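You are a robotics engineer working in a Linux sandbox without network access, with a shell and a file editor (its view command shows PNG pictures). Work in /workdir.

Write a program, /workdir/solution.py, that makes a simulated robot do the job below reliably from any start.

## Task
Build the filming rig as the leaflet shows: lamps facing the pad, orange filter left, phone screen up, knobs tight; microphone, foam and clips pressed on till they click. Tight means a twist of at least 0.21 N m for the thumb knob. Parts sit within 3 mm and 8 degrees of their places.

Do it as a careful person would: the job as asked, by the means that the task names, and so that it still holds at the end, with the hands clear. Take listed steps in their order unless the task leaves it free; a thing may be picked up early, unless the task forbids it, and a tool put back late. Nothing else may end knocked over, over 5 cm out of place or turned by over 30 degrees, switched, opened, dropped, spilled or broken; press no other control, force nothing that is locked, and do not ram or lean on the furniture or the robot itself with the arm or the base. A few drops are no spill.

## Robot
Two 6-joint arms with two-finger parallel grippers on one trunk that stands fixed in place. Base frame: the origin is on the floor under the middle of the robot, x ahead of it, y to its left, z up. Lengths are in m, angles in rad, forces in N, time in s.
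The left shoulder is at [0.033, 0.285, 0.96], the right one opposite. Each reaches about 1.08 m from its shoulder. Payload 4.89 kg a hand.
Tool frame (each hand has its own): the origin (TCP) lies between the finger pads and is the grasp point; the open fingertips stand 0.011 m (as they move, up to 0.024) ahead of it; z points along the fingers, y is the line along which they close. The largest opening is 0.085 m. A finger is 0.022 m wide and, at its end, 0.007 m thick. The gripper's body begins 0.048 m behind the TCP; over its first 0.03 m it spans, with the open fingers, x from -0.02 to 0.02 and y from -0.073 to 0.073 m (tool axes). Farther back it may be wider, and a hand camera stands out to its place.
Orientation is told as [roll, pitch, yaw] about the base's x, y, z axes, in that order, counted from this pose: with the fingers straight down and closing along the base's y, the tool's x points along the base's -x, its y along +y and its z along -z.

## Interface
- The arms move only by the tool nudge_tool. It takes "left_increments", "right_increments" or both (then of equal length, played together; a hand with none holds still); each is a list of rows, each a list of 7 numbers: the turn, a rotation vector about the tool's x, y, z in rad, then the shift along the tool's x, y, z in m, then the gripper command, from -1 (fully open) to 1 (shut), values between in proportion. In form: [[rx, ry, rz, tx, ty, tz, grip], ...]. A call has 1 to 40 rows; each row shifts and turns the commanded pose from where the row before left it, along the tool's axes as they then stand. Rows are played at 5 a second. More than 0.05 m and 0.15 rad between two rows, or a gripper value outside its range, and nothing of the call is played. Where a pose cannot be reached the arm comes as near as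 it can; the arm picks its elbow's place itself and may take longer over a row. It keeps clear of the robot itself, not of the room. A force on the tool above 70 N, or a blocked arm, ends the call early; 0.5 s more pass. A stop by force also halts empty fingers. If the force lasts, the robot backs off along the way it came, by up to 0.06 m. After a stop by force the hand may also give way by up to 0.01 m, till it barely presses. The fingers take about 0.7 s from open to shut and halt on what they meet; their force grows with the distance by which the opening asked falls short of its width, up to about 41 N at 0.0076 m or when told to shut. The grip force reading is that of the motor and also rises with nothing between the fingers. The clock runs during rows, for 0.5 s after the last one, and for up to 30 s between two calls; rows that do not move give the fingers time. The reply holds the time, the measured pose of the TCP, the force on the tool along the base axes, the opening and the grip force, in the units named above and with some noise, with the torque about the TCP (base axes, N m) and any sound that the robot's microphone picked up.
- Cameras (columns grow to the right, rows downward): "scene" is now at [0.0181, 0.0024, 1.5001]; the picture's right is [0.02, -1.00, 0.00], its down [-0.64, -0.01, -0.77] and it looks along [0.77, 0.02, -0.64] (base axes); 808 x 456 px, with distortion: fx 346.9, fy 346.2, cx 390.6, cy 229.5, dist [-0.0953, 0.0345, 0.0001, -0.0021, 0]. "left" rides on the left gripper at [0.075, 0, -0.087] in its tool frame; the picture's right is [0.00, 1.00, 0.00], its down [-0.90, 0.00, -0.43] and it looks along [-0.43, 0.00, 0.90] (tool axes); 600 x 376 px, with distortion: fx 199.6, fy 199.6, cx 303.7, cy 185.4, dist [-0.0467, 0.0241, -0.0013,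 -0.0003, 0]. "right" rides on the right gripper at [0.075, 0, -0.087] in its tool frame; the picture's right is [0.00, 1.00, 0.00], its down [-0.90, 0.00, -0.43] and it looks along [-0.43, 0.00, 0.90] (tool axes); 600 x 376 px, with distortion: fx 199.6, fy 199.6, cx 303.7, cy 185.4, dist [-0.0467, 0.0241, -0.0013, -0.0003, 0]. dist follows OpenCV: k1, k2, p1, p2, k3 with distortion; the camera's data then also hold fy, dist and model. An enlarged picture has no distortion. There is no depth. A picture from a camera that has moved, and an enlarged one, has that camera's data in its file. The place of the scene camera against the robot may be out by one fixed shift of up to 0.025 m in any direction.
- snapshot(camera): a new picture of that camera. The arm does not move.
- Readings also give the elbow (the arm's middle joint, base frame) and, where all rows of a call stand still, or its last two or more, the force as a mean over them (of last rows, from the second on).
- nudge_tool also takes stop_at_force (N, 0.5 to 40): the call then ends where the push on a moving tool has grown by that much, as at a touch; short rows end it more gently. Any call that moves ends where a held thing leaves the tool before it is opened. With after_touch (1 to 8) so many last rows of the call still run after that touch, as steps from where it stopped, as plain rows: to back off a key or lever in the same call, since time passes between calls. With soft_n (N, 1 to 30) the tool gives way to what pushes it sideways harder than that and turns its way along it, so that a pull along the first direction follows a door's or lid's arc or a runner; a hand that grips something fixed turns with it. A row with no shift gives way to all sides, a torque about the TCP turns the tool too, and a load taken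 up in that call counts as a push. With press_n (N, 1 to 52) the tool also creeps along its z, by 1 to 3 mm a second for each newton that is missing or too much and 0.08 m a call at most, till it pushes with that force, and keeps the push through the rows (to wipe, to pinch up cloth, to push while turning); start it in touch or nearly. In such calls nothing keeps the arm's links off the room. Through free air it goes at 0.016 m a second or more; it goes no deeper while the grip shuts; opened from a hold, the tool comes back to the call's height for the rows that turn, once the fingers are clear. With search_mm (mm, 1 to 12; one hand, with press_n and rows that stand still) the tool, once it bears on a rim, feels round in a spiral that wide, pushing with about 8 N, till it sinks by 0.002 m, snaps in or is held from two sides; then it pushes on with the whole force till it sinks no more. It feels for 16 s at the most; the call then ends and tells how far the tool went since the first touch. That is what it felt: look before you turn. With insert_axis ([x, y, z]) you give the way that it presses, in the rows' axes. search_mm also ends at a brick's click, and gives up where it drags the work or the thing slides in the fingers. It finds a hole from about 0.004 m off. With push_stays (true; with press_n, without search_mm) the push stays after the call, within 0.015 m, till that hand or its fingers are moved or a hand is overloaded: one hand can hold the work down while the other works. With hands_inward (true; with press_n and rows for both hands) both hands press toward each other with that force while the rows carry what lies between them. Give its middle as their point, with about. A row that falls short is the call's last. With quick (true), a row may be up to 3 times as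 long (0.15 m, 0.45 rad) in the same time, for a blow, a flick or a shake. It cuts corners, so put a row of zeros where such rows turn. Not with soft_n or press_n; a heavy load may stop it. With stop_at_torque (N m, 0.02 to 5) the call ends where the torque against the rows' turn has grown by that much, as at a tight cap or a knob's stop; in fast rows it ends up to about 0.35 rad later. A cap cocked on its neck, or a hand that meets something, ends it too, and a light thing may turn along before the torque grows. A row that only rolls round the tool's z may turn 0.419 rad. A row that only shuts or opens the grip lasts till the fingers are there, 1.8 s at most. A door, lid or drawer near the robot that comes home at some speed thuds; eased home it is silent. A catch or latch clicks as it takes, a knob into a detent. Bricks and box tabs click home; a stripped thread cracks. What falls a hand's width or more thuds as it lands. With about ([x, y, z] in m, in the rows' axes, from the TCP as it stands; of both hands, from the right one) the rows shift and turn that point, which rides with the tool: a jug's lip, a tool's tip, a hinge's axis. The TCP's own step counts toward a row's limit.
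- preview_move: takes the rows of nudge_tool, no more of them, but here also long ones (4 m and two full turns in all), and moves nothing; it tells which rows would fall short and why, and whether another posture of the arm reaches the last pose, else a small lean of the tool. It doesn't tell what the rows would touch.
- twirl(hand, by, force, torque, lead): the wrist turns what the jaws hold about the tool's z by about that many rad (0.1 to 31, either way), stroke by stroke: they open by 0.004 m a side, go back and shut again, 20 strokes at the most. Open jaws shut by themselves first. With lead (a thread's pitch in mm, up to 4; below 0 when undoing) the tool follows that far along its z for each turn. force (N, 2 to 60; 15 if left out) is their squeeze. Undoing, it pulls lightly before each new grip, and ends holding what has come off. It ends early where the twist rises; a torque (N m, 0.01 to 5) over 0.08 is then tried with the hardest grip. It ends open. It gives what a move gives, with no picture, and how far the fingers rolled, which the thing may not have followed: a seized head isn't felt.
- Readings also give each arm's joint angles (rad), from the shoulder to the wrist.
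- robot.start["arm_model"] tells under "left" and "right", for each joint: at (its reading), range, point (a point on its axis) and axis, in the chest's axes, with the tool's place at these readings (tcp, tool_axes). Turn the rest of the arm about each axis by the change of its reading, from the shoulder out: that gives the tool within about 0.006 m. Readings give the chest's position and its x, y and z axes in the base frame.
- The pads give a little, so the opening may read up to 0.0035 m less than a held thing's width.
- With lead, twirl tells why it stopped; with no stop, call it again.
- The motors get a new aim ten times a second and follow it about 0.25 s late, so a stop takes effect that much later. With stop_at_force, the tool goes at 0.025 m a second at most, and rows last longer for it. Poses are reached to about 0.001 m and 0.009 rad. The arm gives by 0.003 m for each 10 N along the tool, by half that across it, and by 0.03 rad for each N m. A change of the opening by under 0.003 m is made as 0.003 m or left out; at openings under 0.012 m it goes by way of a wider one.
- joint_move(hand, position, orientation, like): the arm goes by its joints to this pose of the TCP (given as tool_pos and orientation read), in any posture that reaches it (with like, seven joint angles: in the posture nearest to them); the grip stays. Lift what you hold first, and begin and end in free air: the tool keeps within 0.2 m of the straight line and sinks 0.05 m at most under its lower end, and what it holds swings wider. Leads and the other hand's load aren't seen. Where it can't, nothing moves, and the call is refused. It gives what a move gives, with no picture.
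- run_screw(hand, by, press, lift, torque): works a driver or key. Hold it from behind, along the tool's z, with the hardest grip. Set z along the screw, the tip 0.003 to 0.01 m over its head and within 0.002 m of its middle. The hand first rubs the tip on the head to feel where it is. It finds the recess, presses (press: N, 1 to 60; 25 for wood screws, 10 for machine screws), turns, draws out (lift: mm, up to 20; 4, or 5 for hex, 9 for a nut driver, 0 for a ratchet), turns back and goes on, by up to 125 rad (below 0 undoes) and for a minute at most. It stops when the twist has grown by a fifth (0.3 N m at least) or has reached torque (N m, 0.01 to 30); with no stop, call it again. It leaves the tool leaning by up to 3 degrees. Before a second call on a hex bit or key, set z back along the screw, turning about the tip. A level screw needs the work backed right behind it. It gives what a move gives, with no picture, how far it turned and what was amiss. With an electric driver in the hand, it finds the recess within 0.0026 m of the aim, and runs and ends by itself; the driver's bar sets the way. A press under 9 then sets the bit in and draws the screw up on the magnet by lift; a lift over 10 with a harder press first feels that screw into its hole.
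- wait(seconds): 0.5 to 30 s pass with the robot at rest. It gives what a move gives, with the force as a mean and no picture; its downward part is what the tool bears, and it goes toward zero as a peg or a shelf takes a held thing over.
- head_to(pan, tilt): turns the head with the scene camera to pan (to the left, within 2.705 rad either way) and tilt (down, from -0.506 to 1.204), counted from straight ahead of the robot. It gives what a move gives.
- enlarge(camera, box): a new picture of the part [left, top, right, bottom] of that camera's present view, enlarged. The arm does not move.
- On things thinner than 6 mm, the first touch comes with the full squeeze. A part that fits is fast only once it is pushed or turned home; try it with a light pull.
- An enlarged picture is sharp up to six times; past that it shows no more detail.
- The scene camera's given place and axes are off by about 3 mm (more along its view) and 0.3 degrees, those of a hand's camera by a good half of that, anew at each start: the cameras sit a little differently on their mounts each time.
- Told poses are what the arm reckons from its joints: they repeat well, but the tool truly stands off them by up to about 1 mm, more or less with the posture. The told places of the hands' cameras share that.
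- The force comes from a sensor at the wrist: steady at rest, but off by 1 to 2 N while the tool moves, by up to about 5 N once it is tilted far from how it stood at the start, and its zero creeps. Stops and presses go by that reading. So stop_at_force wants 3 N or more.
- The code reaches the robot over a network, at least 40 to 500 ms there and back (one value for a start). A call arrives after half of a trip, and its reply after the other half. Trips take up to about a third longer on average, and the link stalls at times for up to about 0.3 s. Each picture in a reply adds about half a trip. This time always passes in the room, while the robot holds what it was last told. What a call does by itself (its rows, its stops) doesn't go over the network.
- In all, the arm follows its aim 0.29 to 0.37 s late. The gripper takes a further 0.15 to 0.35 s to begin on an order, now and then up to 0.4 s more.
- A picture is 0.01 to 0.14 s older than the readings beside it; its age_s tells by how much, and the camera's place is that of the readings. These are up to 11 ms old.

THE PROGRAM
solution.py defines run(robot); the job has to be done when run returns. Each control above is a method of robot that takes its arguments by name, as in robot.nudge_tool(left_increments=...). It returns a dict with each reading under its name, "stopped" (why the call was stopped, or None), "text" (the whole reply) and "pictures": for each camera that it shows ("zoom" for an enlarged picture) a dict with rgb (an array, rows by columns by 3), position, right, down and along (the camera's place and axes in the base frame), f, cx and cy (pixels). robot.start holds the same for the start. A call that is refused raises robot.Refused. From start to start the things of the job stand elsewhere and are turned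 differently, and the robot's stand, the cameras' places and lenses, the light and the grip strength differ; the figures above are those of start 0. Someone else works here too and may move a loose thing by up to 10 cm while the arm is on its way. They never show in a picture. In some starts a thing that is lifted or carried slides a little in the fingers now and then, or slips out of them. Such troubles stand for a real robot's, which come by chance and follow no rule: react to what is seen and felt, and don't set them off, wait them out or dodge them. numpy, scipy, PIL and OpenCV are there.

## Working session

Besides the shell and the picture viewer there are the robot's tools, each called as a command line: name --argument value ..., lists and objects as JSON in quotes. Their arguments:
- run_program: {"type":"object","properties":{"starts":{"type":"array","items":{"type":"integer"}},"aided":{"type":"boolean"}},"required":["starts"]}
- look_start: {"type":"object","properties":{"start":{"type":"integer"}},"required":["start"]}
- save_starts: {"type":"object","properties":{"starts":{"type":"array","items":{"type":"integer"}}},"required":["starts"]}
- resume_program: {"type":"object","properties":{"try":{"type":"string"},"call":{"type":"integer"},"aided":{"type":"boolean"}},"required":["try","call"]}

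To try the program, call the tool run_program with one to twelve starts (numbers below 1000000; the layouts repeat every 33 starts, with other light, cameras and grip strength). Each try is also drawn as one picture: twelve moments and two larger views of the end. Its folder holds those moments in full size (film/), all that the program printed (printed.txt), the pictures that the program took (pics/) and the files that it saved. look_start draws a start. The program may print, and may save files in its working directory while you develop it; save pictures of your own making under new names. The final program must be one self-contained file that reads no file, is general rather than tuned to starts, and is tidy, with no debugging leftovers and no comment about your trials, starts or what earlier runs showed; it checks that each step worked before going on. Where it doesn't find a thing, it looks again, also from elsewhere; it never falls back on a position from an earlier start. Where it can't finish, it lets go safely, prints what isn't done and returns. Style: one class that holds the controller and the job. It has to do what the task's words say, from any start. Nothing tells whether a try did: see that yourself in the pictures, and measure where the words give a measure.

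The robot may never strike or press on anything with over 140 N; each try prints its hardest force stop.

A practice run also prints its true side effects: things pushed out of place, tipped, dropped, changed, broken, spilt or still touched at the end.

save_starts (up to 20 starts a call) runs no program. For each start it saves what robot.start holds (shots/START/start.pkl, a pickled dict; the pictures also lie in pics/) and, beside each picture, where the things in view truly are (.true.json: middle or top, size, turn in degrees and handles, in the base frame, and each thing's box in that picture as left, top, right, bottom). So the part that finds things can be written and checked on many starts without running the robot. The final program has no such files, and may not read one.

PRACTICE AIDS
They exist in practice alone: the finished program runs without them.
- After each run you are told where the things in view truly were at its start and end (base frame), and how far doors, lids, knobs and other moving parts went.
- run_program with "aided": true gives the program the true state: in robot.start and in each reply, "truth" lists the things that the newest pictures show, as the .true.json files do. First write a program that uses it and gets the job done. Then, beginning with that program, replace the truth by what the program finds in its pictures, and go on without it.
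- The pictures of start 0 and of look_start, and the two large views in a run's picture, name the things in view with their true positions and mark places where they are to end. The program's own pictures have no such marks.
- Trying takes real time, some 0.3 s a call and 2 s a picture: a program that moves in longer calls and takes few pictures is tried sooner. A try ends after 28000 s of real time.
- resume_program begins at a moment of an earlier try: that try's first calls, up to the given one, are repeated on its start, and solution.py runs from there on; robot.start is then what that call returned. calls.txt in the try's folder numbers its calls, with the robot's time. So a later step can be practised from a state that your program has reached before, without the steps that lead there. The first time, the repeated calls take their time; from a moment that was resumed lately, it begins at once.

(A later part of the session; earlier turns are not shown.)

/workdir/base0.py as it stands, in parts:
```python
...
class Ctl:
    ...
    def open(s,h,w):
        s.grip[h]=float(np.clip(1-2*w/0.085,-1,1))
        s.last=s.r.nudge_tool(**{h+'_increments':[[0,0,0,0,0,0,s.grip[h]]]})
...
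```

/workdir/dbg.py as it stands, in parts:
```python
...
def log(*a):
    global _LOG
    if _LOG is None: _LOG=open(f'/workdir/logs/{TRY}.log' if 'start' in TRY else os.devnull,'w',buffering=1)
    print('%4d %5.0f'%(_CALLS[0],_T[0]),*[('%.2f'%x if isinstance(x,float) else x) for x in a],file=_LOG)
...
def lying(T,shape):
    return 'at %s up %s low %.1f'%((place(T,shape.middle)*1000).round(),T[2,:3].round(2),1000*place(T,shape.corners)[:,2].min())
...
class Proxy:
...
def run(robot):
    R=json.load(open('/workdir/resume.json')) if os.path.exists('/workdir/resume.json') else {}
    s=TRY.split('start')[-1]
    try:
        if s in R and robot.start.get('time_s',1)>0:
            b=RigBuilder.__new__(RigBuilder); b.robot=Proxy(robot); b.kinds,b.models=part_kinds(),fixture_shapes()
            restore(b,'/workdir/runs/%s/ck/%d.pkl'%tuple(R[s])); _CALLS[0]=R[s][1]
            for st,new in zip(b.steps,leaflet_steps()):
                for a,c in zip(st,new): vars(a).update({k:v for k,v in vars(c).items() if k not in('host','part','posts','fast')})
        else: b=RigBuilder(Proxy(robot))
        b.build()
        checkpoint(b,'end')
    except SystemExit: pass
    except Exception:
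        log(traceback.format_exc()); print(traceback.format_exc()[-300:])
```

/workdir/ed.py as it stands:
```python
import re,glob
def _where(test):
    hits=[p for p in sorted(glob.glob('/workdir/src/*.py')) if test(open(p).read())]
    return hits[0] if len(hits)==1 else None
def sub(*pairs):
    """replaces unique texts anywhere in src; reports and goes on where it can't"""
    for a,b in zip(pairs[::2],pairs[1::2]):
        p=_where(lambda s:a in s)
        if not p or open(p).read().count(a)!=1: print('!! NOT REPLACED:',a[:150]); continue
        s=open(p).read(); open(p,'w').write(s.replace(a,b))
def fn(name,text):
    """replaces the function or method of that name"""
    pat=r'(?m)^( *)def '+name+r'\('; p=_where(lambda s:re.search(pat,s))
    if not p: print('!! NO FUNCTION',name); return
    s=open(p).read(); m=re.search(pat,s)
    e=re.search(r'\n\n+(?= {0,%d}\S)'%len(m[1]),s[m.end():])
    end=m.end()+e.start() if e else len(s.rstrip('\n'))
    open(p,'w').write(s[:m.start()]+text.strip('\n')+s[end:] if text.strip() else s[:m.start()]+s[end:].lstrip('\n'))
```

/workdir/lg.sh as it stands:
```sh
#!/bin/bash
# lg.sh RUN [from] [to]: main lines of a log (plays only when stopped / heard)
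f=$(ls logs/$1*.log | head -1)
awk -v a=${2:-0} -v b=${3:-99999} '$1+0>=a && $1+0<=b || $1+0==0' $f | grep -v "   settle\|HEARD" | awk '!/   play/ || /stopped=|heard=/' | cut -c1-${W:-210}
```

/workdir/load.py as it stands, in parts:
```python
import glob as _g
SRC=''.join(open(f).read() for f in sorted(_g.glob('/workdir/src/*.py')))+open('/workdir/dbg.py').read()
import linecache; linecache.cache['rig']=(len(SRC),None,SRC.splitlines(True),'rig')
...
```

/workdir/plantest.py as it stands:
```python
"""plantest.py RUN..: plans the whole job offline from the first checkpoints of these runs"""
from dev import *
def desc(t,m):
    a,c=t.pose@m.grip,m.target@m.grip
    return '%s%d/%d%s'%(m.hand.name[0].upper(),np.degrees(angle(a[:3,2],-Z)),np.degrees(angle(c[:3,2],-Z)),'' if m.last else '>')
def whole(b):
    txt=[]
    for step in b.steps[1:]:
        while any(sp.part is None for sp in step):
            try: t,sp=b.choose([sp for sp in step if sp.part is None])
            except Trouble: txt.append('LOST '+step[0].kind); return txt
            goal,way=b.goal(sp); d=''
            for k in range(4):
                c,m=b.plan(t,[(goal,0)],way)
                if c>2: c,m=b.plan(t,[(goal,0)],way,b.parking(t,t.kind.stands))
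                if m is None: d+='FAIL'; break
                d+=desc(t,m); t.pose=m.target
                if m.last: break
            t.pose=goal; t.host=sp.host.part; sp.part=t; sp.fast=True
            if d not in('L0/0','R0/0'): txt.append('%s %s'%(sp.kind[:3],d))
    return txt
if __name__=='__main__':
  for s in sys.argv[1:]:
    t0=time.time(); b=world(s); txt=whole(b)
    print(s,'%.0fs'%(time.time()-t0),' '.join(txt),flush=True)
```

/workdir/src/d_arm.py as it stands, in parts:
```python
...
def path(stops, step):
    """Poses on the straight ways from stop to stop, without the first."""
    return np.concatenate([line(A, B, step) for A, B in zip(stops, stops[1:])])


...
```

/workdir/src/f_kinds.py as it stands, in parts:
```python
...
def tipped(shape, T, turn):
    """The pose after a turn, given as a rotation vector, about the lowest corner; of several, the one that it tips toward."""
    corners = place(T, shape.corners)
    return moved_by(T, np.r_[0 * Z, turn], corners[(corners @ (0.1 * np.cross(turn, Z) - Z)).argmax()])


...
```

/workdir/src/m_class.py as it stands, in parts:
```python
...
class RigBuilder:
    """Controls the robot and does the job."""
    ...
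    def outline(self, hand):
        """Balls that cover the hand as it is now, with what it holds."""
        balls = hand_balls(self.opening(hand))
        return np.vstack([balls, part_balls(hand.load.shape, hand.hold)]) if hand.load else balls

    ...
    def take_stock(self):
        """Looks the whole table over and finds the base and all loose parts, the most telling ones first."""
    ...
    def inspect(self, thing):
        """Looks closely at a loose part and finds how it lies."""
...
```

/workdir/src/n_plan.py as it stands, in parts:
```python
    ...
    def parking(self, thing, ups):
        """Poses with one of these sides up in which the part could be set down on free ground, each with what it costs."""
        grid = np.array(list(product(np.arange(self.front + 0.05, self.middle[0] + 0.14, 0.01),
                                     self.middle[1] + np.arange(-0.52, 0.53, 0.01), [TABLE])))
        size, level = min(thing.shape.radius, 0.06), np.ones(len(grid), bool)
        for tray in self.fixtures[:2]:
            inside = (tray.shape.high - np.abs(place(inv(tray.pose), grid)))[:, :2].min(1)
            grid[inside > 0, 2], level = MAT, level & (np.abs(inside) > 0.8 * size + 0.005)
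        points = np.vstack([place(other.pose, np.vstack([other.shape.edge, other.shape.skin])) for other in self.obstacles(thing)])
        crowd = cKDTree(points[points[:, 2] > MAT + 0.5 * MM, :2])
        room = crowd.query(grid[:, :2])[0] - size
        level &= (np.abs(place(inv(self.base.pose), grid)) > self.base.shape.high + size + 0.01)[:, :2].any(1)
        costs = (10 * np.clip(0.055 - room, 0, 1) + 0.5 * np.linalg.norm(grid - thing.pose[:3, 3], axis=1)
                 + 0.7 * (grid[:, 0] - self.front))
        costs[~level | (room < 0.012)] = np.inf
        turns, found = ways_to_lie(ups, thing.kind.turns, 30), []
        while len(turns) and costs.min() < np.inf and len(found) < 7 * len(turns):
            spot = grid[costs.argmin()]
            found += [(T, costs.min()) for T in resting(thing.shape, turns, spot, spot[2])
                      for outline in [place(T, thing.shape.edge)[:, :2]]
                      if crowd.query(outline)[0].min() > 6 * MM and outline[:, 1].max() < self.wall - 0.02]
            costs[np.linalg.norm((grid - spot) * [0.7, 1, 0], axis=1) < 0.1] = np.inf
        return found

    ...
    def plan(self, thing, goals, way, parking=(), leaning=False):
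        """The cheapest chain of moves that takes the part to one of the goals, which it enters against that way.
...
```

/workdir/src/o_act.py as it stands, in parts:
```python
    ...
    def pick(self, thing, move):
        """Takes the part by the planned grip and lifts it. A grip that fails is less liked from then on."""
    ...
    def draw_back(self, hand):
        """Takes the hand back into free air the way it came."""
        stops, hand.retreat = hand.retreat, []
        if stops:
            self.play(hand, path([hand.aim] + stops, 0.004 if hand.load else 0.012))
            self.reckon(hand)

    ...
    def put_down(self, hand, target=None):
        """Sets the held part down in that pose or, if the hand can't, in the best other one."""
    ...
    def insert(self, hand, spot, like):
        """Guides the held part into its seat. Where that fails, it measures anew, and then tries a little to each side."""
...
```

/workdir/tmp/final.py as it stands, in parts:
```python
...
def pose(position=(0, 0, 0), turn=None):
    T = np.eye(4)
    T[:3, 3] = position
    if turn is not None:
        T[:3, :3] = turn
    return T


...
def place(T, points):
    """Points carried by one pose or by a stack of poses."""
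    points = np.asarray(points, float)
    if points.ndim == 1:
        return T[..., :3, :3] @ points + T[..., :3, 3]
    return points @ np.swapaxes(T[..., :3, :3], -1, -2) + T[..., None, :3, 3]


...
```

```bash
cd /workdir && cat > tmp/e.py <<'E'
import sys; sys.path.insert(0,'/workdir')
from ed import *
sub('''                      for outline in [place(T, thing.shape.edge)[:, :2]]
                      if crowd.query(outline)[0].min() > 6 * MM and outline[:, 1].max() < self.wall - 0.02]
''','''                      for outline in [place(T, thing.shape.edge)[:, :2]] if crowd.query(outline)[0].min() > 6 * MM
                      and outline[:, 0].min() > self.front + 0.015 and outline[:, 1].max() < self.wall - 0.04]
''')
s=open('/workdir/dbg.py').read()
s=s.replace('''        else: b=RigBuilder(Proxy(robot))
''','''        else:
            b=RigBuilder(Proxy(robot))
            if os.path.exists('/workdir/flip.json'): flipper(b,json.load(open('/workdir/flip.json')).get(s,[]))
''')
s+='''
def flipper(b,names):
    if names: b.take_stock()
    for name in names:
        thing=next(t for t in b.things if t.kind.name==name)
        for _ in range(4):
            try:
                if b.stale: b.take_stock()
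                b.inspect(thing)
                if thing.pose[2,2]<0: break
                goals=[(tipped(thing.shape,T,lean*T[:3,:3]@axis),cost+lean+3*(T[1,3]>.42)) for T,cost in b.parking(thing,[-Z]) for axis,lean in product((X,-X,Y,-Y),(.6,1.,1.2))]
                move=b.plan(thing,goals,LIFT*Z,b.parking(thing,[Z]),leaning=True)[1]
                log('FLIP',name,move and (move.hand.name,lying(move.target,thing.shape)))
                if not move: break
                b.pick(thing,move); b.put_down(move.hand,move.target)
            except Trouble as e:
                log('TROUBLE',e); b.stale=True
                for h in b.hands.values():
                    b.draw_back(h)
                    if h.load: b.put_down(h)
'''
open('/workdir/dbg.py','w').write(s)
E
python tmp/e.py; echo '{"12":["phone","bridge","pad"]}' > flip.json; OMP_NUM_THREADS=1 python plantest.py 0 3 29 26; echo '{"29":["024_start29",472]}' > resume.json; echo knob > stopat
```

```text
0 25s mic R14/14 foa R14/14 bat R59/29 upr R15/14 upr L14/14 pho R29/30 cli R14/15 cli L37/45>L59/30
3 16s foa R14/14 bat L29/59>L0/0 upr L14/14 bri L3/0 kno R14/14 pho R3/0 cli R6/0
29 17s mic R14/14 foa R8/60>R60/29 lam L14/15 bat L15/15 upr L14/15 upr R15/14 kno R21/29 cli L2/0 cli L7/0
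26 18s mic R45/45 foa R45/45 bat L29/59>L0/0 bat L44/45>L0/0 blu L29/29 upr L14/15 upr R30/30 bri L0/0>L30/30 kno L14/14 kno L30/29 pho L44/45 cli L15/15 cli L29/30
```

resume_program --try "024_start29" --call 472

```text
start 29: the program ran to its end; ended at 1678 s after 141 calls; force stops 0; side effects: none; picture: runs/025_start29/film.png
truly, at the start (base frame, m): rig base middle [0.777, 0.043, 0.76], turned 4.0 degrees; linen stage pad middle [0.867, 0.374, 0.754], turned -84.0 degrees; shoe lamp middle [0.668, 0.291, 0.772], turned -64.0 degrees; lamp battery middle [0.661, 0.391, 0.767], turned -175.0 degrees; orange lamp filter middle [0.746, 0.347, 0.774], turned -85.0 degrees; rig upright middle [0.907, 0.275, 0.834], turned -85.0 degrees; shoe lamp middle [0.661, -0.199, 0.772], turned -90.0 degrees; lamp battery middle [0.692, -0.28, 0.767], turned -130.0 degrees; blue lamp filter middle [0.751, -0.242, 0.774], turned -87.0 degrees; rig upright middle [0.901, -0.149, 0.834], turned -87.0 degrees; phone bridge middle [0.854, 0.457, 0.761], turned -15.0 degrees; phone middle [0.741, -0.348, 0.76], turned 3.0 degrees; microphone middle [0.901, -0.339, 0.792], turned -87.0 degrees; foam windshield middle [0.916, -0.454, 0.757], turned -128.0 degrees; thumb knob middle [0.738, 0.296, 0.757], turned 117.0 degrees; phone clip middle [0.798, 0.239, 0.757], turned 113.0 degrees
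truly, at the end (base frame, m): rig base middle [0.777, 0.043, 0.76], turned 4.0 degrees; linen stage pad middle [0.778, 0.034, 0.756], turned -176.0 degrees; shoe lamp middle [0.865, -0.001, 0.774], turned -177.0 degrees; lamp battery middle [0.871, -0.001, 0.794], turned 3.0 degrees; orange lamp filter middle [0.707, -0.013, 0.788], turned -173.0 degrees; rig upright middle [0.885, 0.08, 0.836], turned -87.0 degrees; shoe lamp middle [0.696, -0.014, 0.774], turned 7.0 degrees; lamp battery middle [0.69, -0.014, 0.794], turned -173.0 degrees; blue lamp filter middle [0.853, -0.001, 0.788], turned 3.0 degrees; rig upright middle [0.666, 0.066, 0.836], turned -87.0 degrees; phone bridge middle [0.775, 0.074, 0.906], turned 4.0 degrees; phone middle [0.741, -0.348, 0.76], turned 3.0 degrees; microphone middle [0.828, 0.111, 0.794], turned 86.0 degrees; foam windshield middle [0.828, 0.111, 0.837], turned 148.0 degrees; thumb knob middle [0.738, 0.296, 0.757], turned 117.0 degrees; phone clip middle [0.798, 0.239, 0.757], turned 113.0 degrees
```

```bash
cd /workdir; W=190 ./lg.sh 025_start29 | grep -v "recheck\|settle\|peek spread\|RESULT [a-z ]* 2"
```

```text
 472     0 ==== checkpoint bridge real 401 cpu 15
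 504  1344 rig [0.7  0.64] d [-0.5  2.1 -4.2] r [ 0.1  0.1 -0.8]
 508  1373 base 0.70 d [ 0.6 -0.1  0. ] r [-0.  -0.  -0.4] at [778.  44. 764.] up [ 0. -0.  1.] low 743.6
 508  1373   shares [0.61 0.12] [0.61 0.12]
 508  1373 stock bridge at [716.  69. 796.] up [-0.16  0.95 -0.27] low 754.0 d [0. 0. 0.] r [0. 0. 0.]
 508  1373   shares [0.53 0.41] [0.53 0.41]
 508  1373 stock knob at [ 801. -103.  757.] up [-0. -0. -1.] low 748.0 d [0. 0. 0.] r [0. 0. 0.]
 512  1389 inspect bridge support 0.83 of [0.65 0.32 0.66 0.63 0.69 0.83 0.72] [0.46 0.   0.47 0.46 0.5  0.68 0.51] d [ 2.6 -3.2 -4. ] r [-50.4  28.7 170.2] at [719.  65. 792.] up [0.18 0.94
 512  1389 PLAN bridge inf right False tilt [16.76 35.63] w 7.50
 516  1417 pick bridge right gap 27.5 support 0.97 d [ 1.2 -1.   0.1] r [ 0.   0.  -0.1]
 521  1428 hold [0.64 0.54 0.58 0.48 0.47 0.45 0.36] d [ 0.  -0.1 -0. ] r [ 0.1  0.  -0.4] open 8.4 1 
 523  1435 hold [0.91 0.73 0.85 0.65 0.91 0.87 0.89] d [ 1.1  0.1 -0.5] r [0.2 2.8 0.4] open 7.6 2 SLID
 525  1441    play right 17 {'stop_at_force': 4} miss [ 0.1 -0.5  3.6] [-0.2  0.2 -0.2] F [-0.2 -0.5  0.2] open 7.6 stopped=stopped in row 15 (right hand): FORCE
 525  1441 PUT off [-0.1  0.2  0.8] r [-0.2 -0.1 -0.3] F [-0.2 -0.5  0.2]
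 531  1453 inspect bridge support 0.92 of [0.92 0.92 0.86] [0.88 0.88 0.82] d [-1.3  0.5 -0.1] r [-0.4  0.   0.2] at [ 867. -465.  747.] up [-0.   -0.01  1.  ] low 740.2
 531  1453 PLAN bridge 1.50 right True tilt [0.45 0.14] w 62.80
 535  1465 host upright 2 support 0.73 d [ 3.35 -4.34  0.47] r [-0.05  0.03  0.09] lean [-2.    1.23]
 539  1474 host upright 2 support 0.89 d [-1.22 -0.69 -0.54] r [ 0.03  0.06 -0.03] lean [-0.07  0.27]
 542  1482 pick bridge right gap 82.8 support 0.94 d [1.6 0.2 0.3] r [-0.  -0.2  0.1]
 546  1492    play right 9 {'stop_at_force': 20} miss [  0.3   0.1 -10.1] [-0.2  0.1 -0. ] F [ 0.4 -0.6 -0.3] open 52.4 stopped=stopped in row 5 (right hand): the held thing left the tool; t
 547  1494 TROUBLE it slipped out of the fingers
 547  1494 ==== checkpoint bridge real 531 cpu 61
 579  1565 rig [0.75 0.71] d [ 0.6 -0.8 -3.6] r [0.1 0.1 0.2]
 583  1590 base 0.68 d [-1.8  0.1 -0. ] r [-0.   0.   0.2] at [776.  44. 763.] up [ 0. -0.  1.] low 742.9
 583  1590   shares [1.01] [1.01]
 583  1590 stock bridge at [ 868. -464.  746.] up [-0.  0.  1.] low 740.2 
 583  1590   shares [0.47 0.41] [0.47 0.41]
 583  1590 stock knob at [ 801. -103.  757.] up [-0. -0. -1.] low 748.0 d [0. 0. 0.] r [0. 0. 0.]
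 588  1611 inspect bridge support 0.92 of [0.91 0.92 0.86] [0.87 0.87 0.81] d [-0.2  1.7  0.9] r [ -0.1   0.5 179.9] at [ 868. -462.  747.] up [-0.    0.01  1.  ] low 740.8
 588  1611 PLAN bridge 1.71 right True tilt [0.33 0.14] w 62.80
 592  1623 host upright 2 support 0.66 d [2.17 0.2  0.2 ] r [ 0.42 -0.17  0.  ] lean [-1.92  1.37]
 596  1632 host upright 2 support 0.89 d [ 0.36 -0.45  0.27] r [ 0.17 -0.12  0.05] lean [0.23 0.29]
 599  1640 pick bridge right gap 82.8 support 0.94 d [-1.4 -0.4  0.2] r [-0.   0.2  0. ]
 604  1652 hold [0.93 0.89 0.91 0.89 0.92 0.91 0.92] d [ 1.1 -0.1  0.6] r [0.1 0.2 0.1] open 62.7 1 
 606  1661 hold [0.92 0.86 0.86 0.81 0.75 0.7  0.79] d [0.1 0.  0.1] r [ 0.1 -0.   0. ] open 62.7 2 
 610  1673    play right 30 {'stop_at_force': 6} miss [0.3 0.9 8.5] [-0.2 -0.1 -0.2] F [ 0.3 -1.   0.2] open 62.7 stopped=stopped in row 25 (right hand): FORCE
 610  1673 IN short 0.5 off [0.3 0.8 0.5] r [-0.2 -0.1 -0.2] F [ 0.3 -1.   0.2]
 613  1677 RESULT bridge 1 0.94 [0.19 0.6  0.39] 0.2 deg
 613  1677 ==== checkpoint knob real 630 cpu 89
```

```bash
cd /workdir; ls; cat stopat resume.json flip.json; wc -l src/*.py; ls runs | tail -20
```

```text
__pycache__
base0.py
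build.py
caltest.py
data
dbg.py
dev.py
devsolution.py
ed.py
findtest.py
flip.json
lg.sh
load.py
logs
measure.py
mont.py
padfit.py
pics
plantest.py
resume.json
runs
shots
showfit.py
sm.py
solution.py
src
src_bak_017
src_bak_019
src_bak_020
src_bak_021
src_bak_022
src_bak_024
start0
stopat
tmp
tones.py
tri.py
util.py
knob
{"29":["024_start29",472]}
{"12":["phone","bridge","pad"]}
   192 src/a_geom.py
    88 src/b_shapes.py
   202 src/c_vision.py
   129 src/d_arm.py
   255 src/e_find.py
   173 src/f_kinds.py
   451 src/m_class.py
    98 src/n_plan.py
   565 src/o_act.py
  2153 total
020_start2
020_start26
020_start3
020_start7
021_start0
021_start26
021_start3
021_start7
022_start0
022_start11
022_start26
022_start29
022_start3
022_start7
023_start11
024_start11
024_start26
024_start29
024_start3
025_start29
```

```bash
cd /workdir; cat dbg.py; cat load.py; cat devsolution.py
```

```text
# executed after the sources in dev runs: logging, overlays, checkpoints
import os,pickle,time,json,traceback,re
_TRUTH=[]; _LOG=None; _N=[0]; _CALLS=[0]; _T=[0.0]; _T0=time.time(); TRY=os.path.basename(os.getcwd())
def log(*a):
    global _LOG
    if _LOG is None: _LOG=open(f'/workdir/logs/{TRY}.log' if 'start' in TRY else os.devnull,'w',buffering=1)
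    print('%4d %5.0f'%(_CALLS[0],_T[0]),*[('%.2f'%x if isinstance(x,float) else x) for x in a],file=_LOG)
def moved(A,B,shape):
    return 'd %s r %s'%(((place(B,shape.middle)-place(A,shape.middle))*1000).round(1),np.degrees(rotvec(B[:3,:3]@A[:3,:3].T)).round(1))
def lying(T,shape):
    return 'at %s up %s low %.1f'%((place(T,shape.middle)*1000).round(),T[2,:3].round(2),1000*place(T,shape.corners)[:,2].min())
def offset(b,hand,target):
    T=inv(target)@b.measured(hand)@hand.hold
    return 'off %s r %s F %s'%((T[:3,3]*1000).round(1),np.degrees(rotvec(T[:3,:3])).round(1),np.round(b.reply.get(hand.name+'_mean force',b.reply[hand.name+'_ft_force']),1))
def brief(b,hand,goal):
    M=b.measured(hand); r=b.reply
    extra=[k+'='+str(v).replace('the force on the tool changed by as much as was asked','FORCE').replace("; the commanded pose now lies on the row's line, as far along as the tool got",'') for k,v in r.items() if v and not k.startswith(('left','right','chest','head','stopped in')) and k not in('text','pictures','time_s','truth')]
    return 'miss %s %s F %s open %.1f %s'%(((M[:3,3]-goal[:3,3])*1000).round(1),np.degrees(rotvec(M[:3,:3]@goal[:3,:3].T)).round(1),np.round(r[hand.name+'_ft_force'],1),1000*r[hand.name+'_opening'],' '.join(extra))
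def show(tag,views,things,others=()):
    if 'start' not in TRY: return
    os.makedirs('ov',exist_ok=True)
    for k,view in enumerate(views):
        im=np.ascontiguousarray(view.rgb[...,::-1])
        for j,(sh,T) in enumerate(things):
            i=visible_edges(sh,T,view,others)
            for u,v in project(view,place(T,sh.edge[i]))[0]: cv2.circle(im,(int(u*8),int(v*8)),8,((0,255,0),(255,0,255))[j%2],-1,cv2.LINE_AA,3)
        cv2.putText(im,'%s %d %s'%(TRY,_CALLS[0],tag),(3,14),0,.5,(0,0,0),3); cv2.putText(im,'%s %d %s'%(TRY,_CALLS[0],tag),(3,14),0,.5,(0,255,255))
        cv2.imwrite('ov/%04d_%s%d.jpg'%(_CALLS[0],tag,k),im,[1,88])
    if _TRUTH: json.dump(_TRUTH[-len(views)-2*(tag=='survey'):],open('ov/%04d_%s.json'%(_CALLS[0],tag),'w'))
    if tag!='knob': pickle.dump(([dict(rgb=cv2.imencode('.png',v.rgb)[1],pose=v.pose,f=v.f,centre=v.centre,tool=v.tool,blockers=[T for _,T in v.blockers]) for v in views],[T for _,T in things]),open('ov/%04d_%s.pkl'%(_CALLS[0],tag),'wb'))
class _P(pickle.Pickler):
    def persistent_id(s,o): return s.ids.get(id(o))
def _table(b):
    t={'kind:'+n:k for n,k in b.kinds.items()}; t.update({'shape:'+n:k.shape for n,k in b.kinds.items()}); t.update({'model:'+n:k for n,k in b.models.items()}); return t
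def checkpoint(b,name):
    log('==== checkpoint',name,'real %.0f cpu %.0f'%(time.time()-_T0,time.process_time()))
    if 'start' not in TRY: return
    os.makedirs('ck',exist_ok=True)
    p=_P(open('ck/%d.pkl'%_CALLS[0],'wb')); p.ids={id(v):k for k,v in _table(b).items()}
    p.dump({k:v for k,v in vars(b).items() if k not in('robot','kinds','models')})
    return name==(open('/workdir/stopat').read().strip() if os.path.exists('/workdir/stopat') else None)
def restore(b,f):
    t=_table(b); u=type('U',(pickle.Unpickler,),dict(persistent_load=lambda s,k:t[k]))(open(f,'rb')); vars(b).update(u.load())
class Proxy:
    def __init__(s,r): s.r=r; s.start=r.start; s.Refused=r.Refused
    def __getattr__(s,n):
        def f(**k):
            _CALLS[0]+=1; r=getattr(s.r,n)(**k); _T[0]=r.get('time_s',_T[0])
            m=re.findall(r'(?im)^.*(?:sound|heard|click|thud|crack).*$',r['text'])
            if 'truth' in r and n=='enlarge': _TRUTH.append([t for t in r['truth']]); del _TRUTH[:-20]
            if m: log('   HEARD',[x[:200] for x in m])
            return r
        return f
def run(robot):
    R=json.load(open('/workdir/resume.json')) if os.path.exists('/workdir/resume.json') else {}
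    s=TRY.split('start')[-1]
    try:
        if s in R and robot.start.get('time_s',1)>0:
            b=RigBuilder.__new__(RigBuilder); b.robot=Proxy(robot); b.kinds,b.models=part_kinds(),fixture_shapes()
            restore(b,'/workdir/runs/%s/ck/%d.pkl'%tuple(R[s])); _CALLS[0]=R[s][1]
            for st,new in zip(b.steps,leaflet_steps()):
                for a,c in zip(st,new): vars(a).update({k:v for k,v in vars(c).items() if k not in('host','part','posts','fast')})
        else:
            b=RigBuilder(Proxy(robot))
            if os.path.exists('/workdir/flip.json'): flipper(b,json.load(open('/workdir/flip.json')).get(s,[]))
        b.build()
        checkpoint(b,'end')
    except SystemExit: pass
    except Exception:
        log(traceback.format_exc()); print(traceback.format_exc()[-300:])

def flipper(b,names):
    if names: b.take_stock()
    for name in names:
        thing=next(t for t in b.things if t.kind.name==name)
        for _ in range(4):
            try:
                if b.stale: b.take_stock()
                b.inspect(thing)
                if thing.pose[2,2]<0: break
                goals=[(tipped(thing.shape,T,lean*T[:3,:3]@axis),cost+lean+3*(T[1,3]>.42)) for T,cost in b.parking(thing,[-Z]) for axis,lean in product((X,-X,Y,-Y),(.6,1.,1.2))]
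                move=b.plan(thing,goals,LIFT*Z,b.parking(thing,[Z]),leaning=True)[1]
                log('FLIP',name,move and (move.hand.name,lying(move.target,thing.shape)))
                if not move: break
                b.pick(thing,move); b.put_down(move.hand,move.target)
            except Trouble as e:
                log('TROUBLE',e); b.stale=True
                for h in b.hands.values():
                    b.draw_back(h)
                    if h.load: b.put_down(h)
import glob as _g
SRC=''.join(open(f).read() for f in sorted(_g.glob('/workdir/src/*.py')))+open('/workdir/dbg.py').read()
import linecache; linecache.cache['rig']=(len(SRC),None,SRC.splitlines(True),'rig')
exec(compile(SRC,'rig','exec'))
np.set_printoptions(precision=2,suppress=True,linewidth=170)
import os
os.environ['OMP_NUM_THREADS']=os.environ['OPENBLAS_NUM_THREADS']='1'
import sys; sys.path.insert(0,'/workdir')
from load import run
```

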